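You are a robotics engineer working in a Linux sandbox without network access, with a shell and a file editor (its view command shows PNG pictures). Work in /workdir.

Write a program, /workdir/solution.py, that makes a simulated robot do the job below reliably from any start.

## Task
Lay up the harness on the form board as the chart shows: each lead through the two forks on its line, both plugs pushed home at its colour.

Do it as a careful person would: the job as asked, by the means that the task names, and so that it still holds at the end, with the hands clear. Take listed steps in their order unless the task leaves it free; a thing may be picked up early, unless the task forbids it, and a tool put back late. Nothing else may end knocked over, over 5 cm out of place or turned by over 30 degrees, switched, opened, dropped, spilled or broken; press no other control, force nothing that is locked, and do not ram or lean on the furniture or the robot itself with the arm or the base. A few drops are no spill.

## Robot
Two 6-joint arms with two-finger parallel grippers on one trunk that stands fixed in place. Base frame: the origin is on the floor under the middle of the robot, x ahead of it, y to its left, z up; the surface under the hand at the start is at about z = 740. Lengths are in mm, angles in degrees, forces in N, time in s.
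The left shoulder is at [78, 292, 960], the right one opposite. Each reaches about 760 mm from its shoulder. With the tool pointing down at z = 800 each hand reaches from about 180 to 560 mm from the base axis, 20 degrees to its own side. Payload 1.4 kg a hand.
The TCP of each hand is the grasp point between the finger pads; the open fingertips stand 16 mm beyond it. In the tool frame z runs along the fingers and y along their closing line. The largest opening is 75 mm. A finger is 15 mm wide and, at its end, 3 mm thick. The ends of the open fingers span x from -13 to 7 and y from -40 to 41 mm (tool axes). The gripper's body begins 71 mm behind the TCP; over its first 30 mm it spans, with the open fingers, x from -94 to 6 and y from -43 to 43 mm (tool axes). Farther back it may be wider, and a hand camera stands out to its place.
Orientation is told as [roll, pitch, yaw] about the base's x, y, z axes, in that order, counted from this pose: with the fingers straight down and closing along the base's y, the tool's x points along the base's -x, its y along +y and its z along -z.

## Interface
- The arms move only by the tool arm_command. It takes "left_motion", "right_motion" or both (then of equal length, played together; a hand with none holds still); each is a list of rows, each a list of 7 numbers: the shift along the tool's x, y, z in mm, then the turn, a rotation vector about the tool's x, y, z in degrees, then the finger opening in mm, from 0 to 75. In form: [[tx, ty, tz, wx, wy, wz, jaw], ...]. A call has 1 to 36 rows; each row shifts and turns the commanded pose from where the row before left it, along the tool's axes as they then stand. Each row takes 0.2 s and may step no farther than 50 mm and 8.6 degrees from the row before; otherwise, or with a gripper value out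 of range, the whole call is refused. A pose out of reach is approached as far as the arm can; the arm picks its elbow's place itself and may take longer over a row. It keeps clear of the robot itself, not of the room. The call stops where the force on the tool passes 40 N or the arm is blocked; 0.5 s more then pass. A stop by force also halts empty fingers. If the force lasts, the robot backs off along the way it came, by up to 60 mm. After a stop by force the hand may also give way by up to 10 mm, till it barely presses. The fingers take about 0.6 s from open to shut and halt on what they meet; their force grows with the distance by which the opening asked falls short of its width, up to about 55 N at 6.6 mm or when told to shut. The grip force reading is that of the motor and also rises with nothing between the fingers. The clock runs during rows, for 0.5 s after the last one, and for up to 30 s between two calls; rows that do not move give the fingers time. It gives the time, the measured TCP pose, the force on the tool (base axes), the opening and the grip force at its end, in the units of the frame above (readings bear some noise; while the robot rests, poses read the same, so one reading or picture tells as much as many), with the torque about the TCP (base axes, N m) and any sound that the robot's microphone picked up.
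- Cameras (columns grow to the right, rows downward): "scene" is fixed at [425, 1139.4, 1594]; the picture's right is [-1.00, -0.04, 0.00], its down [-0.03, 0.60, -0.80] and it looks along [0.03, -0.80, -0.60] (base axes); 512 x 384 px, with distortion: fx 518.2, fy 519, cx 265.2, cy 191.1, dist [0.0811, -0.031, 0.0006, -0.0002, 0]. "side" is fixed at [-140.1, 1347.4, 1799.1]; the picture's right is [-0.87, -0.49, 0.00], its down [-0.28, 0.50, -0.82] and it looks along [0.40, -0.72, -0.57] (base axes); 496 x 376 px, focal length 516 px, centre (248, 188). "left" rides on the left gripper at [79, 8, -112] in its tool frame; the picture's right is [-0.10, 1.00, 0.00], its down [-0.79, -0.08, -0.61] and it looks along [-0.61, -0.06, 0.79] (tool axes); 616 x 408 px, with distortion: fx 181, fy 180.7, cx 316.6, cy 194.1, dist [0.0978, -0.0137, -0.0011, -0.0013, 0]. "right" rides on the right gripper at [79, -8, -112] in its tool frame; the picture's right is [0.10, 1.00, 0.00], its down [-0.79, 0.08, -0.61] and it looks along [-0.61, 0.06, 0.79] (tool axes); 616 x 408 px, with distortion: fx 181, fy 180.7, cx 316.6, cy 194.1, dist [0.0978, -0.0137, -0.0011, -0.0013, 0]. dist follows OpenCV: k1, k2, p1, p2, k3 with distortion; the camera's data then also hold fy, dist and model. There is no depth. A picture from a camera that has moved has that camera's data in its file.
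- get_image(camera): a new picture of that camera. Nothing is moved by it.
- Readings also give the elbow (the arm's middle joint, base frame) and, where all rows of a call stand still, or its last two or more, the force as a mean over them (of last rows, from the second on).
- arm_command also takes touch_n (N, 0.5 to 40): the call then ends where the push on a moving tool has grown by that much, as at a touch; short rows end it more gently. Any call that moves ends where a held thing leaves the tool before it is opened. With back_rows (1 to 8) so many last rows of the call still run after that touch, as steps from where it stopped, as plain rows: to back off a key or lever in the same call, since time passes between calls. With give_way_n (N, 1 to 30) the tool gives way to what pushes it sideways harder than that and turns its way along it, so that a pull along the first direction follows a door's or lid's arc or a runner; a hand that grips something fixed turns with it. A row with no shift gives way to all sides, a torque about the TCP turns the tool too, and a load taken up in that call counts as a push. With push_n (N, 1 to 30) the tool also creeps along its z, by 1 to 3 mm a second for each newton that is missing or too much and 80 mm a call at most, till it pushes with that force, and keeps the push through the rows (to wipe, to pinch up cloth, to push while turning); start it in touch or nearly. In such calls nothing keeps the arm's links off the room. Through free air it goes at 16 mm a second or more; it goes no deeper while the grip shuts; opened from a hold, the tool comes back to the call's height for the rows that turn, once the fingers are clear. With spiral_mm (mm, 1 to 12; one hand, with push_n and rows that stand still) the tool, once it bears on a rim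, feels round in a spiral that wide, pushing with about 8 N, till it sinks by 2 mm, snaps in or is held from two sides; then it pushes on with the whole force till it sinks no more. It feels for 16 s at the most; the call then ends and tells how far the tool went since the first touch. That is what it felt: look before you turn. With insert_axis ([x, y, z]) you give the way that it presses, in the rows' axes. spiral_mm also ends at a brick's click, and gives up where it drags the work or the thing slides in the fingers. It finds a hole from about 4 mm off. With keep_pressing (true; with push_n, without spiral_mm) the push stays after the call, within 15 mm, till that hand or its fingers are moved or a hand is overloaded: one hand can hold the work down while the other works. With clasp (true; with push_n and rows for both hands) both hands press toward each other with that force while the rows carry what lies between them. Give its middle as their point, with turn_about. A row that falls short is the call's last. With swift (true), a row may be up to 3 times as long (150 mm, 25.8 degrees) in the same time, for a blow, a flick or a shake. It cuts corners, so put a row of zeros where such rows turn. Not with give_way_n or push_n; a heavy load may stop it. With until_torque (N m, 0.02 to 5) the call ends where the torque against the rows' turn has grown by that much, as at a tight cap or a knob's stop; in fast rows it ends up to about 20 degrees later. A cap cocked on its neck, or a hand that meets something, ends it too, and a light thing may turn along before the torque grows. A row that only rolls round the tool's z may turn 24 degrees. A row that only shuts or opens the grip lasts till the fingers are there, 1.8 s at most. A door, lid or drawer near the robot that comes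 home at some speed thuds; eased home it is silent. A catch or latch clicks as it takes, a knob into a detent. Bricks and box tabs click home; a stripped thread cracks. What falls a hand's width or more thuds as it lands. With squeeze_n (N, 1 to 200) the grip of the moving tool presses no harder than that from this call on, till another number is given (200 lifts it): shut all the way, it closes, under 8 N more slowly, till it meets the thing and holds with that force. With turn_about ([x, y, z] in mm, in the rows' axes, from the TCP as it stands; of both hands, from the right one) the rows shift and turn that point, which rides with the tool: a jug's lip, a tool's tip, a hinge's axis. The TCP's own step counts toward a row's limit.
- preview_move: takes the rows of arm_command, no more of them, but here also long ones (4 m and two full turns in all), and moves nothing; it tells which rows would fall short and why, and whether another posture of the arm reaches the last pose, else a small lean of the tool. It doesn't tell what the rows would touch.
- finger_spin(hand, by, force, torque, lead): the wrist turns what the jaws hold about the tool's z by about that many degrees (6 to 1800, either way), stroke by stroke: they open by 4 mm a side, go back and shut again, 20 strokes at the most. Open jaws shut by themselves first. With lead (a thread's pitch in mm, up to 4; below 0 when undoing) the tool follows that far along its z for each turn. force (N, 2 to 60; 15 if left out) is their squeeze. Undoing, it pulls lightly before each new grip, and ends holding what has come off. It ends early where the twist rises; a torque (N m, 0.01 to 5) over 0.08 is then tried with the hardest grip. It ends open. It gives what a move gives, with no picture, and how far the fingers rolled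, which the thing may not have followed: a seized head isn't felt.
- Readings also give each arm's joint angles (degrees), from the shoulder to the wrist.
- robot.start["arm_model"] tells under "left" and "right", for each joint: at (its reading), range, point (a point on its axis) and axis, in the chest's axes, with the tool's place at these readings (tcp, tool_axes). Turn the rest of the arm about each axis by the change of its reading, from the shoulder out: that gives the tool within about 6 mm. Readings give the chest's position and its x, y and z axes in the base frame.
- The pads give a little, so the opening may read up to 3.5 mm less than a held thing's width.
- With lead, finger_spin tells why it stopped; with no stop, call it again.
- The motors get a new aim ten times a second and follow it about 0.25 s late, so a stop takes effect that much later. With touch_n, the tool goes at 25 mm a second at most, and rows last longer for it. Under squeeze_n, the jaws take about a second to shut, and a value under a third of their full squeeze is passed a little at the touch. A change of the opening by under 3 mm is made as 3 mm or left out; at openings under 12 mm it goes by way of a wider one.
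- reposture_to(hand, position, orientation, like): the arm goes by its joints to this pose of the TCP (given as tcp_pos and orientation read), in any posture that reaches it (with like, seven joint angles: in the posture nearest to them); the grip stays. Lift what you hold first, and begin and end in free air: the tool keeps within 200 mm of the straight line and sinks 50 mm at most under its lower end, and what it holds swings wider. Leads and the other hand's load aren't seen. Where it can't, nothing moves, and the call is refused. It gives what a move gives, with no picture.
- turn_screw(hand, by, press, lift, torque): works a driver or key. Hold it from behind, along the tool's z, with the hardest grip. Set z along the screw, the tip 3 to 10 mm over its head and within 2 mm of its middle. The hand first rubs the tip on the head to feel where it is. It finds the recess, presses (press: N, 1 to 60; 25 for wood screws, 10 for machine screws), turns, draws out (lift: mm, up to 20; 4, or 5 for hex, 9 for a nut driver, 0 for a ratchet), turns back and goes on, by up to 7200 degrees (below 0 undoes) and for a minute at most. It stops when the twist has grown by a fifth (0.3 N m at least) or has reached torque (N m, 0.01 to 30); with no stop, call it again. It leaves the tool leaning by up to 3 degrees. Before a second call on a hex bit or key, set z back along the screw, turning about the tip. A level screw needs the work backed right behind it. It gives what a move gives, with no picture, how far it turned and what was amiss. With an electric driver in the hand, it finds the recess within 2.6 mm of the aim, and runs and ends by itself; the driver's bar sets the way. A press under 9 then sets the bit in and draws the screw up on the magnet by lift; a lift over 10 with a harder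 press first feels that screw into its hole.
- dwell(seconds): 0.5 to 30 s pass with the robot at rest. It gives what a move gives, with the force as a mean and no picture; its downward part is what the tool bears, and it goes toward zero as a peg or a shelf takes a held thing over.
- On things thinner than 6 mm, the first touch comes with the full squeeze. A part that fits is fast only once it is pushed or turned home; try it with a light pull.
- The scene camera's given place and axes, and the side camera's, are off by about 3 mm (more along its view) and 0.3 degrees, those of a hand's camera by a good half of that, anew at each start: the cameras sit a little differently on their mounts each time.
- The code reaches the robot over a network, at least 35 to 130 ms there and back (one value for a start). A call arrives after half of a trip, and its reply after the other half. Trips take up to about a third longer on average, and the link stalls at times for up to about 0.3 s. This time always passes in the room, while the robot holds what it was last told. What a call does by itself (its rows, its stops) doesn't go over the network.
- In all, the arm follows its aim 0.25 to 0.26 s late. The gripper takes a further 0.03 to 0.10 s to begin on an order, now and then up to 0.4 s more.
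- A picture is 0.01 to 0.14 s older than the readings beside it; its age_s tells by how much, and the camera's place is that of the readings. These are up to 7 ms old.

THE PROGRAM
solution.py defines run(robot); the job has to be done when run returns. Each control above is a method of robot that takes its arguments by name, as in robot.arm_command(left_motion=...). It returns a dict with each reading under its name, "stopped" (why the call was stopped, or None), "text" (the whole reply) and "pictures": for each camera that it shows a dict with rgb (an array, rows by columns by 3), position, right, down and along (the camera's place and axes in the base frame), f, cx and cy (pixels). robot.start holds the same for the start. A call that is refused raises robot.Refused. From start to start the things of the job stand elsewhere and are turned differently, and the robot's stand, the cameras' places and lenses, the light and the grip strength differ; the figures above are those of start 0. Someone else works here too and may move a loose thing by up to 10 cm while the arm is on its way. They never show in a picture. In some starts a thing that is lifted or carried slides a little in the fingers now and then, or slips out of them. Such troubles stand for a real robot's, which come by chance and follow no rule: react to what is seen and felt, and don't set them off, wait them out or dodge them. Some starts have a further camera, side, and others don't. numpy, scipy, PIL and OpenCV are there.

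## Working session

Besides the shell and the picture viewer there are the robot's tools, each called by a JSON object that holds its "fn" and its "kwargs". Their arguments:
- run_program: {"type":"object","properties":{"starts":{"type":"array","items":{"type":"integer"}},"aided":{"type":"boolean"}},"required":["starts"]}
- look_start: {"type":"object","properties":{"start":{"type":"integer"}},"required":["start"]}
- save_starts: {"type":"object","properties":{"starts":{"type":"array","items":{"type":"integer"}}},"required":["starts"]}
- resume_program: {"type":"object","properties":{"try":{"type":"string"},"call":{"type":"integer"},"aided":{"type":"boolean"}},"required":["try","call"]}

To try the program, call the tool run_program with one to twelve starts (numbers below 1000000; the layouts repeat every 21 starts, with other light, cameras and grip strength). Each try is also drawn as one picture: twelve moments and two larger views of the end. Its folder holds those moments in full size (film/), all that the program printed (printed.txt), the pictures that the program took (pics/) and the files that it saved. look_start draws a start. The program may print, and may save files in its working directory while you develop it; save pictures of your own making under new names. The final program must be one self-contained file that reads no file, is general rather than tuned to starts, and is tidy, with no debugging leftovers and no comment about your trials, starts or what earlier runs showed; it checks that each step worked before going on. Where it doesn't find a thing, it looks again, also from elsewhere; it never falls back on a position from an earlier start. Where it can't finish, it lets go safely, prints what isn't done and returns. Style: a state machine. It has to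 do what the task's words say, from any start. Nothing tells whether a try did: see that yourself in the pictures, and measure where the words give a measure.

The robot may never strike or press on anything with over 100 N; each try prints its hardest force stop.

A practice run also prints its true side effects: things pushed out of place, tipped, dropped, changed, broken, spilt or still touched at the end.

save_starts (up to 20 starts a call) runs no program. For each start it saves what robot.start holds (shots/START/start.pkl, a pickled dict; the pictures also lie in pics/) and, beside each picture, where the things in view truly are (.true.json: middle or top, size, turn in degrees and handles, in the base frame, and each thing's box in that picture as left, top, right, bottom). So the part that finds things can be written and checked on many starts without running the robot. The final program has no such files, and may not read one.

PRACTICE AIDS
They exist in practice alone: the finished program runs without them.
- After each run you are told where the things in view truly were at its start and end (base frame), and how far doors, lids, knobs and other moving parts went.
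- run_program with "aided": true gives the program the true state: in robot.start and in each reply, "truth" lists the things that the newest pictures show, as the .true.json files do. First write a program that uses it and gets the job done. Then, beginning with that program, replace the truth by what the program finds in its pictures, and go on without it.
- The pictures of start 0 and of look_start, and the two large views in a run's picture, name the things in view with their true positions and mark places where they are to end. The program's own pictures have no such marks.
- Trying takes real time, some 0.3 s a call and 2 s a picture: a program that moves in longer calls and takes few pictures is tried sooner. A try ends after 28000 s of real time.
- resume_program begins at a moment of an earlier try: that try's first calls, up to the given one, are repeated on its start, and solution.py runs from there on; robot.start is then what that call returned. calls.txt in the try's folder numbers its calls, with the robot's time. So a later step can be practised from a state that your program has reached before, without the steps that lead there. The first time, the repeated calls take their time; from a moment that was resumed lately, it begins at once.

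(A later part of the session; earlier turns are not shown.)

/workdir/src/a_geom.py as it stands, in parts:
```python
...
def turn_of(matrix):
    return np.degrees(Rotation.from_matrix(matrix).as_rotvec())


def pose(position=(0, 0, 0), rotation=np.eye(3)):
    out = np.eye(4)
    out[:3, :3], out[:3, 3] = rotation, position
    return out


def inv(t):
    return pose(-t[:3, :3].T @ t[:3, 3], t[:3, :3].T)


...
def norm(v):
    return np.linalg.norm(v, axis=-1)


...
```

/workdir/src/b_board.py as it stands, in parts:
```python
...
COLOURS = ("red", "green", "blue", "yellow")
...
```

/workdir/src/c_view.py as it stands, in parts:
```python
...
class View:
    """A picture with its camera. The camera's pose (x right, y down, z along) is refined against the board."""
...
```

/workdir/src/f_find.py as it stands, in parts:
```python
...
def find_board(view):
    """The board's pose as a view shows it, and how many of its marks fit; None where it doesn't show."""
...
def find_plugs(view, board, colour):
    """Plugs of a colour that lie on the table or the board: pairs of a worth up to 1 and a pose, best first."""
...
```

View /workdir/tmp/m.png

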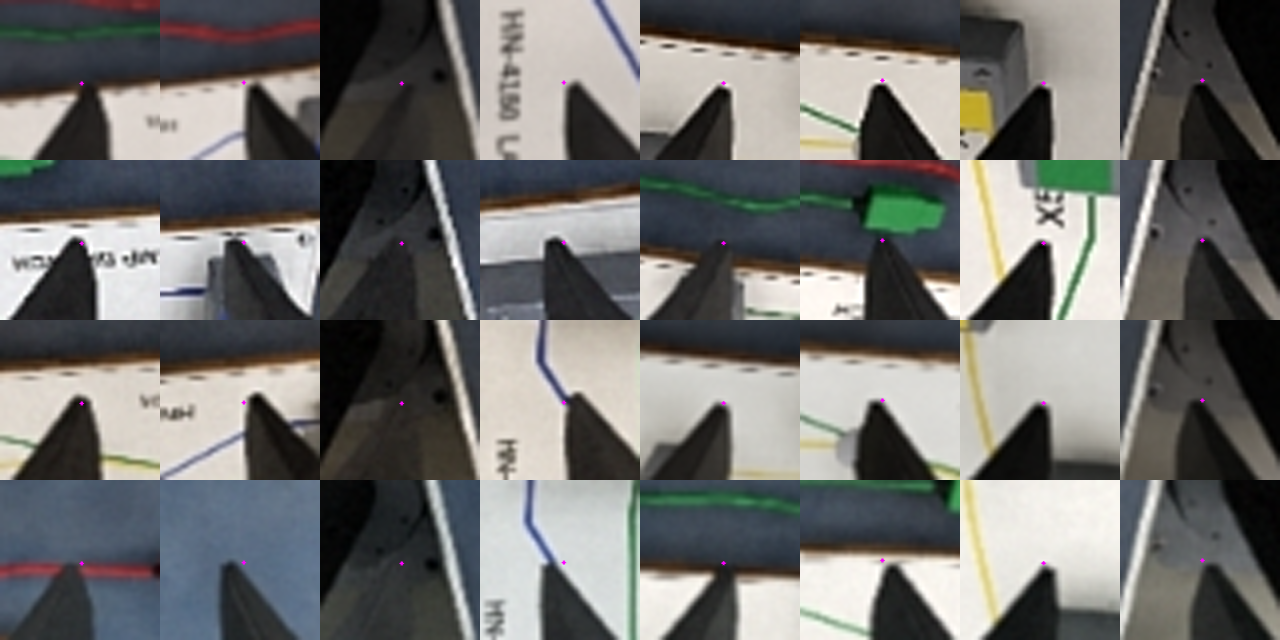

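```bash
cd /workdir; cat > dev/tfind.py <<'E'
exec(open('dev/lib.py').read())
np.set_printoptions(precision=0)
for i in range(20):
    st=pickle.load(open(f'shots/{i}/start.pkl','rb')); out=f'{i:2d}'
    for c in ('scene','side'):
        if c not in st['pictures']: continue
        v=View(st['pictures'][c]); b=find_board(v)
        if not b: out+=f' | {c} NO BOARD'; continue
        B=b[0]; out+=f' | {c} {B[:3,3]} {turn_of(B[:3,:3])[2]:.1f} n{b[1]}'
        true=pose([530,50*round(B[1,3]/50),752]); v.camera=true@inv(B)@v.camera
        T=json.load(open(f'shots/{i}/pics/000_{c}.true.json')); T=T['things'] if isinstance(T,dict) else T
        for col in COLOURS:
            P=[np.array(t['centre']) for t in T if t['name']==col+' plug']; F=find_plugs(v,true,col)
            hit=sum(any(norm(p-f[:3,3])<20 for _,f in F) for p in P)
            false=[(w,f) for w,f in F if not any(norm(p-f[:3,3])<20 for p in P)]
            if hit<2: out+=f' {col[0]}{hit}/{len(P)}'
            for w,f in false: out+=f' {col[0]}!{w:.2f}{f[:2,3]}'
    print(out)
E
python3 dev/tfind.py
```

```text
 0 | scene [531.  58. 755.] 0.1 n434 b!0.49[686.   2.] b!0.44[702.  61.] y!0.41[670. 222.] | side [530.  51. 753.] -0.0 n340 r!0.57[794. 664.] b!0.42[680. -17.] y!0.46[306. 632.] y!0.43[309. 498.] y!0.42[306. 541.]
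 1 | scene [527.  51. 753.] 0.3 n336 r!0.41[859. 547.] b!0.48[ 660. -223.] b!0.44[ 662. -174.] b!0.41[ 662. -258.] b!0.40[ 663. -336.] | side [525.  51. 755.] -0.1 n267 r1/2
 2 | scene [534.  52. 751.] 0.1 n428 | side [533.  50. 753.] 0.0 n259 b!0.47[720.  43.] b!0.45[ 728. -160.] b!0.44[732. -83.] b!0.41[730. -14.] y!0.43[684. 400.] y!0.40[682. 476.]
 3 | scene [522. -95. 753.] 0.2 n394 | side [ 530. -106.  754.] 0.3 n372 r!0.41[757. 442.] b!0.41[ 692. -410.] y!0.48[685.  20.] y!0.48[ 712. -188.] y!0.46[ 734. -228.] y!0.45[683.  84.] y!0.44[685. 130.] y!0.42[676. 256.]
 4 | scene [527. -56. 748.] 0.1 n422 r1/2 | side [531. -50. 756.] 0.1 n389 y!0.46[761. -97.]
 5 | scene [536. -92. 753.] -0.1 n461 y!0.41[750.  44.] | side [ 525. -101.  755.] -0.0 n298 r1/2 r!0.50[798. 400.]
 6 | scene [526.  -4. 757.] 0.2 n348 r!0.41[352. 196.] y!0.48[740.  38.] y!0.48[742. -47.] y!0.46[740.  75.] y!0.42[ 745. -107.] | side [530.  -1. 753.] -0.1 n346 y!0.47[746.  43.] y!0.43[744. -13.] y!0.43[748. -70.] y!0.43[745.  81.] y!0.41[743. 345.]
 7 | scene [530.  47. 754.] -0.1 n300 r!0.60[797. 670.] b!0.48[745.  29.] b!0.43[730. 124.] b!0.42[752. -59.] | side [529.  59. 753.] 0.1 n301 r!0.56[794. 661.] b!0.47[745.  38.] b!0.43[ 748. -151.] b!0.42[730. 123.] b!0.41[750. -88.] y!0.60[306. 500.] y!0.58[306. 640.] y!0.53[306. 535.] y!0.53[306. 594.]
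 8 | scene [527.   3. 745.] 0.2 n441 b!0.59[911. 329.] | side [536.   5. 753.] 0.1 n374 r1/2 r!0.54[794. 497.] r!0.46[799. 608.] g1/2 y!0.49[744.  30.] y!0.48[762. 146.] y!0.47[735. -26.] y!0.46[ 702. -224.] y!0.43[ 720. -120.] y!0.43[752. 102.] y!0.42[726. -68.]
 9 | scene [532. -12. 752.] -0.1 n380 r!0.49[796. 629.] g1/2 y!0.48[700. 282.] y!0.45[695. 351.] y!0.42[705. 104.] y!0.42[705.  44.] y!0.41[697. 225.] | side [526.  -7. 752.] 0.0 n378 r1/2 y!0.47[702. 150.] y!0.45[705.   1.] y!0.44[698. 326.] y!0.42[710. -52.] y!0.41[705.  47.] y!0.40[710. -87.]
10 | scene [545.  -3. 752.] 0.5 n424 r!0.53[882. 425.] r!0.49[834. 433.] y!0.44[700. 240.] y!0.43[697. 142.] y!0.42[708. 364.] | side [531.  -2. 757.] -0.1 n325 r!0.51[798. 503.] g1/2 y!0.42[702. 330.] y!0.40[693. -11.]
11 | scene [528.   2. 743.] -0.2 n355 r!0.58[797. 502.] r!0.48[804. 624.] g1/2 b!0.48[742.  20.] | side [529.  -4. 756.] -0.0 n451 b!0.42[747.  26.]
12 | scene [526.   8. 752.] -0.0 n375 r!0.54[795. 498.] r!0.53[800. 620.] | side [525.   2. 756.] 0.0 n349 y!0.43[708. 344.]
13 | scene NO BOARD | side [528.   1. 755.] 0.0 n439 r!0.47[794. 507.]
14 | scene [534.   2. 750.] 0.3 n441 | side [528.   0. 754.] -0.0 n397 r1/2 r!0.54[798. 500.] r!0.54[798. 622.] r!0.50[390. 390.] g1/2 y!0.45[760. -40.] y!0.43[765.  30.]
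15 | scene [527. -94. 754.] 0.1 n452 | side [ 533. -100.  754.] 0.0 n387 r!0.49[784. 388.] y!0.42[ 725. -226.] y!0.41[ 717. -154.]
16 | scene [530.  -5. 760.] 0.1 n462 b!0.67[ 895. -372.] y!0.48[740.  10.] y!0.43[743.  51.] | side [530.   3. 757.] -0.0 n240 r!0.55[797. 623.] y!0.45[738.  54.] y!0.43[732. -41.] y!0.42[745. 154.] y!0.42[735. -86.] y!0.40[742. 119.] y!0.40[737. -10.]
17 | scene [543.  45. 758.] 0.3 n332 r!0.55[797. 670.] | side [522.  48. 754.] 0.2 n392
18 | scene [531. -96. 751.] -0.0 n395 r1/2 r!0.54[806. 526.] g1/2 | side [ 528. -105.  753.] 0.1 n398 y!0.40[ 697. -140.]
19 | scene [531.  -3. 756.] 0.0 n391 | side [527.  -1. 756.] -0.0 n406 r!0.52[797. 622.] g1/2
```

```bash
cd /workdir; cat > tmp/b.py <<'E'
exec(open('dev/lib.py').read())
for i in range(20):
    T={}
    for c in ('scene','side','left','right'):
        try: J=json.load(open(f'shots/{i}/pics/000_{c}.true.json'))
        except: continue
        for t in (J['things'] if isinstance(J,dict) else J): T[(t['name'],tuple(t.get('centre',())))]=t
    out=f'{i:2d}'
    for col in COLOURS:
        P=sorted([t for t in T.values() if t['name']==col+' plug'],key=lambda t:-t['centre'][1])
        out+=' '+col[0]+''.join(f"({t['centre'][0]:.0f},{t['centre'][1]:.0f},{t['yaw']:.0f})" for t in P)
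    if i==0: print({k[0] for k in T})
    print(out)
E
python3 tmp/b.py
```

```text
{'red lead', 'blue lead', 'yellow lead', 'yellow plug', 'blue plug', 'green lead', 'red plug', 'green plug'}
 0 r(416,424,-8)(350,-61,172) g(396,160,-4)(361,-309,176) b(744,248,-9)(648,-358,170) y(698,355,-10)(715,-224,167)
 1 r(366,454,-1)(354,-36,179) g(384,48,2)(402,-422,-178) b(661,233,0)(658,-381,180) y(784,482,-7)(713,-108,173)
 2 r(395,421,-5)(353,-67,175) g(398,106,1)(404,-365,-179) b(671,300,9)(749,-307,-172) y(688,521,1)(699,-71,-179)
 3 r(380,342,-2)(360,-148,178) g(385,-50,1)(392,-521,-179) b(768,145,-6)(688,-460,177) y(666,299,7)(765,-273,-146)
 4 r(367,431,-2)(349,-59,178) g(397,-15,1)(404,-485,-179) b(743,185,8)(730,-423,-178) y(684,299,8)(763,-282,171)
 5 r(384,350,-2)(364,-140,178) g(390,-47,-4)(356,-516,176) b(738,168,0)(699,-444,176) y(721,381,-4)(740,-194,156)
 6 r(351,359,1)(359,-131,-179) g(395,39,-2)(380,-431,178) b(729,258,-5)(678,-354,175) y(740,434,1)(749,-160,-179)
 7 r(414,546,-7)(352,60,173) g(392,64,-4)(362,-405,176) b(714,277,3)(769,-333,-175) y(769,482,0)(696,-94,-165)
 8 r(354,324,2)(370,-166,-178) g(389,98,1)(394,-373,-179) b(668,112,-2)(649,-502,178) y(793,308,-9)(696,-279,171)
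 9 r(378,469,-3)(352,-20,177) g(390,145,-4)(357,-325,176) b(667,182,-3)(632,-432,177) y(698,412,2)(716,-182,-178)
10 r(352,432,2)(373,-57,-178) g(386,62,4)(422,-407,-176) b(721,263,1)(729,-352,-179) y(708,452,-2)(689,-142,178)
11 r(415,425,-7)(353,-62,173) g(383,21,5)(423,-448,-175) b(773,244,12)(729,-361,175) y(667,414,2)(688,-180,-178)
12 r(381,492,-3)(355,2,177) g(391,86,-4)(359,-384,176) b(676,169,-4)(631,-444,176) y(699,460,5)(746,-132,-175)
13 r(402,454,-4)(365,-35,176) g(398,55,2)(411,-415,-178) b(758,259,-2)(732,-355,178) y(618,479,10)(724,-106,-170)
14 r(388,419,-3)(362,-70,177) g(386,-3,0)(389,-473,-180) b(666,218,-1)(652,-397,179) y(788,338,-2)(768,-250,166)
15 r(399,380,-5)(353,-108,175) g(397,-41,4)(428,-511,-176) b(677,39,-4)(632,-574,176) y(714,318,1)(725,-276,-179)
16 r(399,350,-5)(355,-138,176) g(387,37,0)(404,-433,-177) b(728,271,-5)(677,-342,175) y(757,439,-2)(734,-155,178)
17 r(357,412,-1)(349,-78,179) g(386,109,1)(396,-362,-179) b(795,267,-7)(719,-343,173) y(696,499,2)(714,-95,-178)
18 r(378,234,-3)(349,-255,177) g(388,-43,5)(427,-512,-175) b(651,-1,4)(630,-614,175) y(633,404,7)(705,-186,-173)
19 r(361,483,-1)(356,-7,179) g(384,88,1)(392,-383,-179) b(649,181,7)(705,-431,-176) y(669,344,2)(686,-249,-179)
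```

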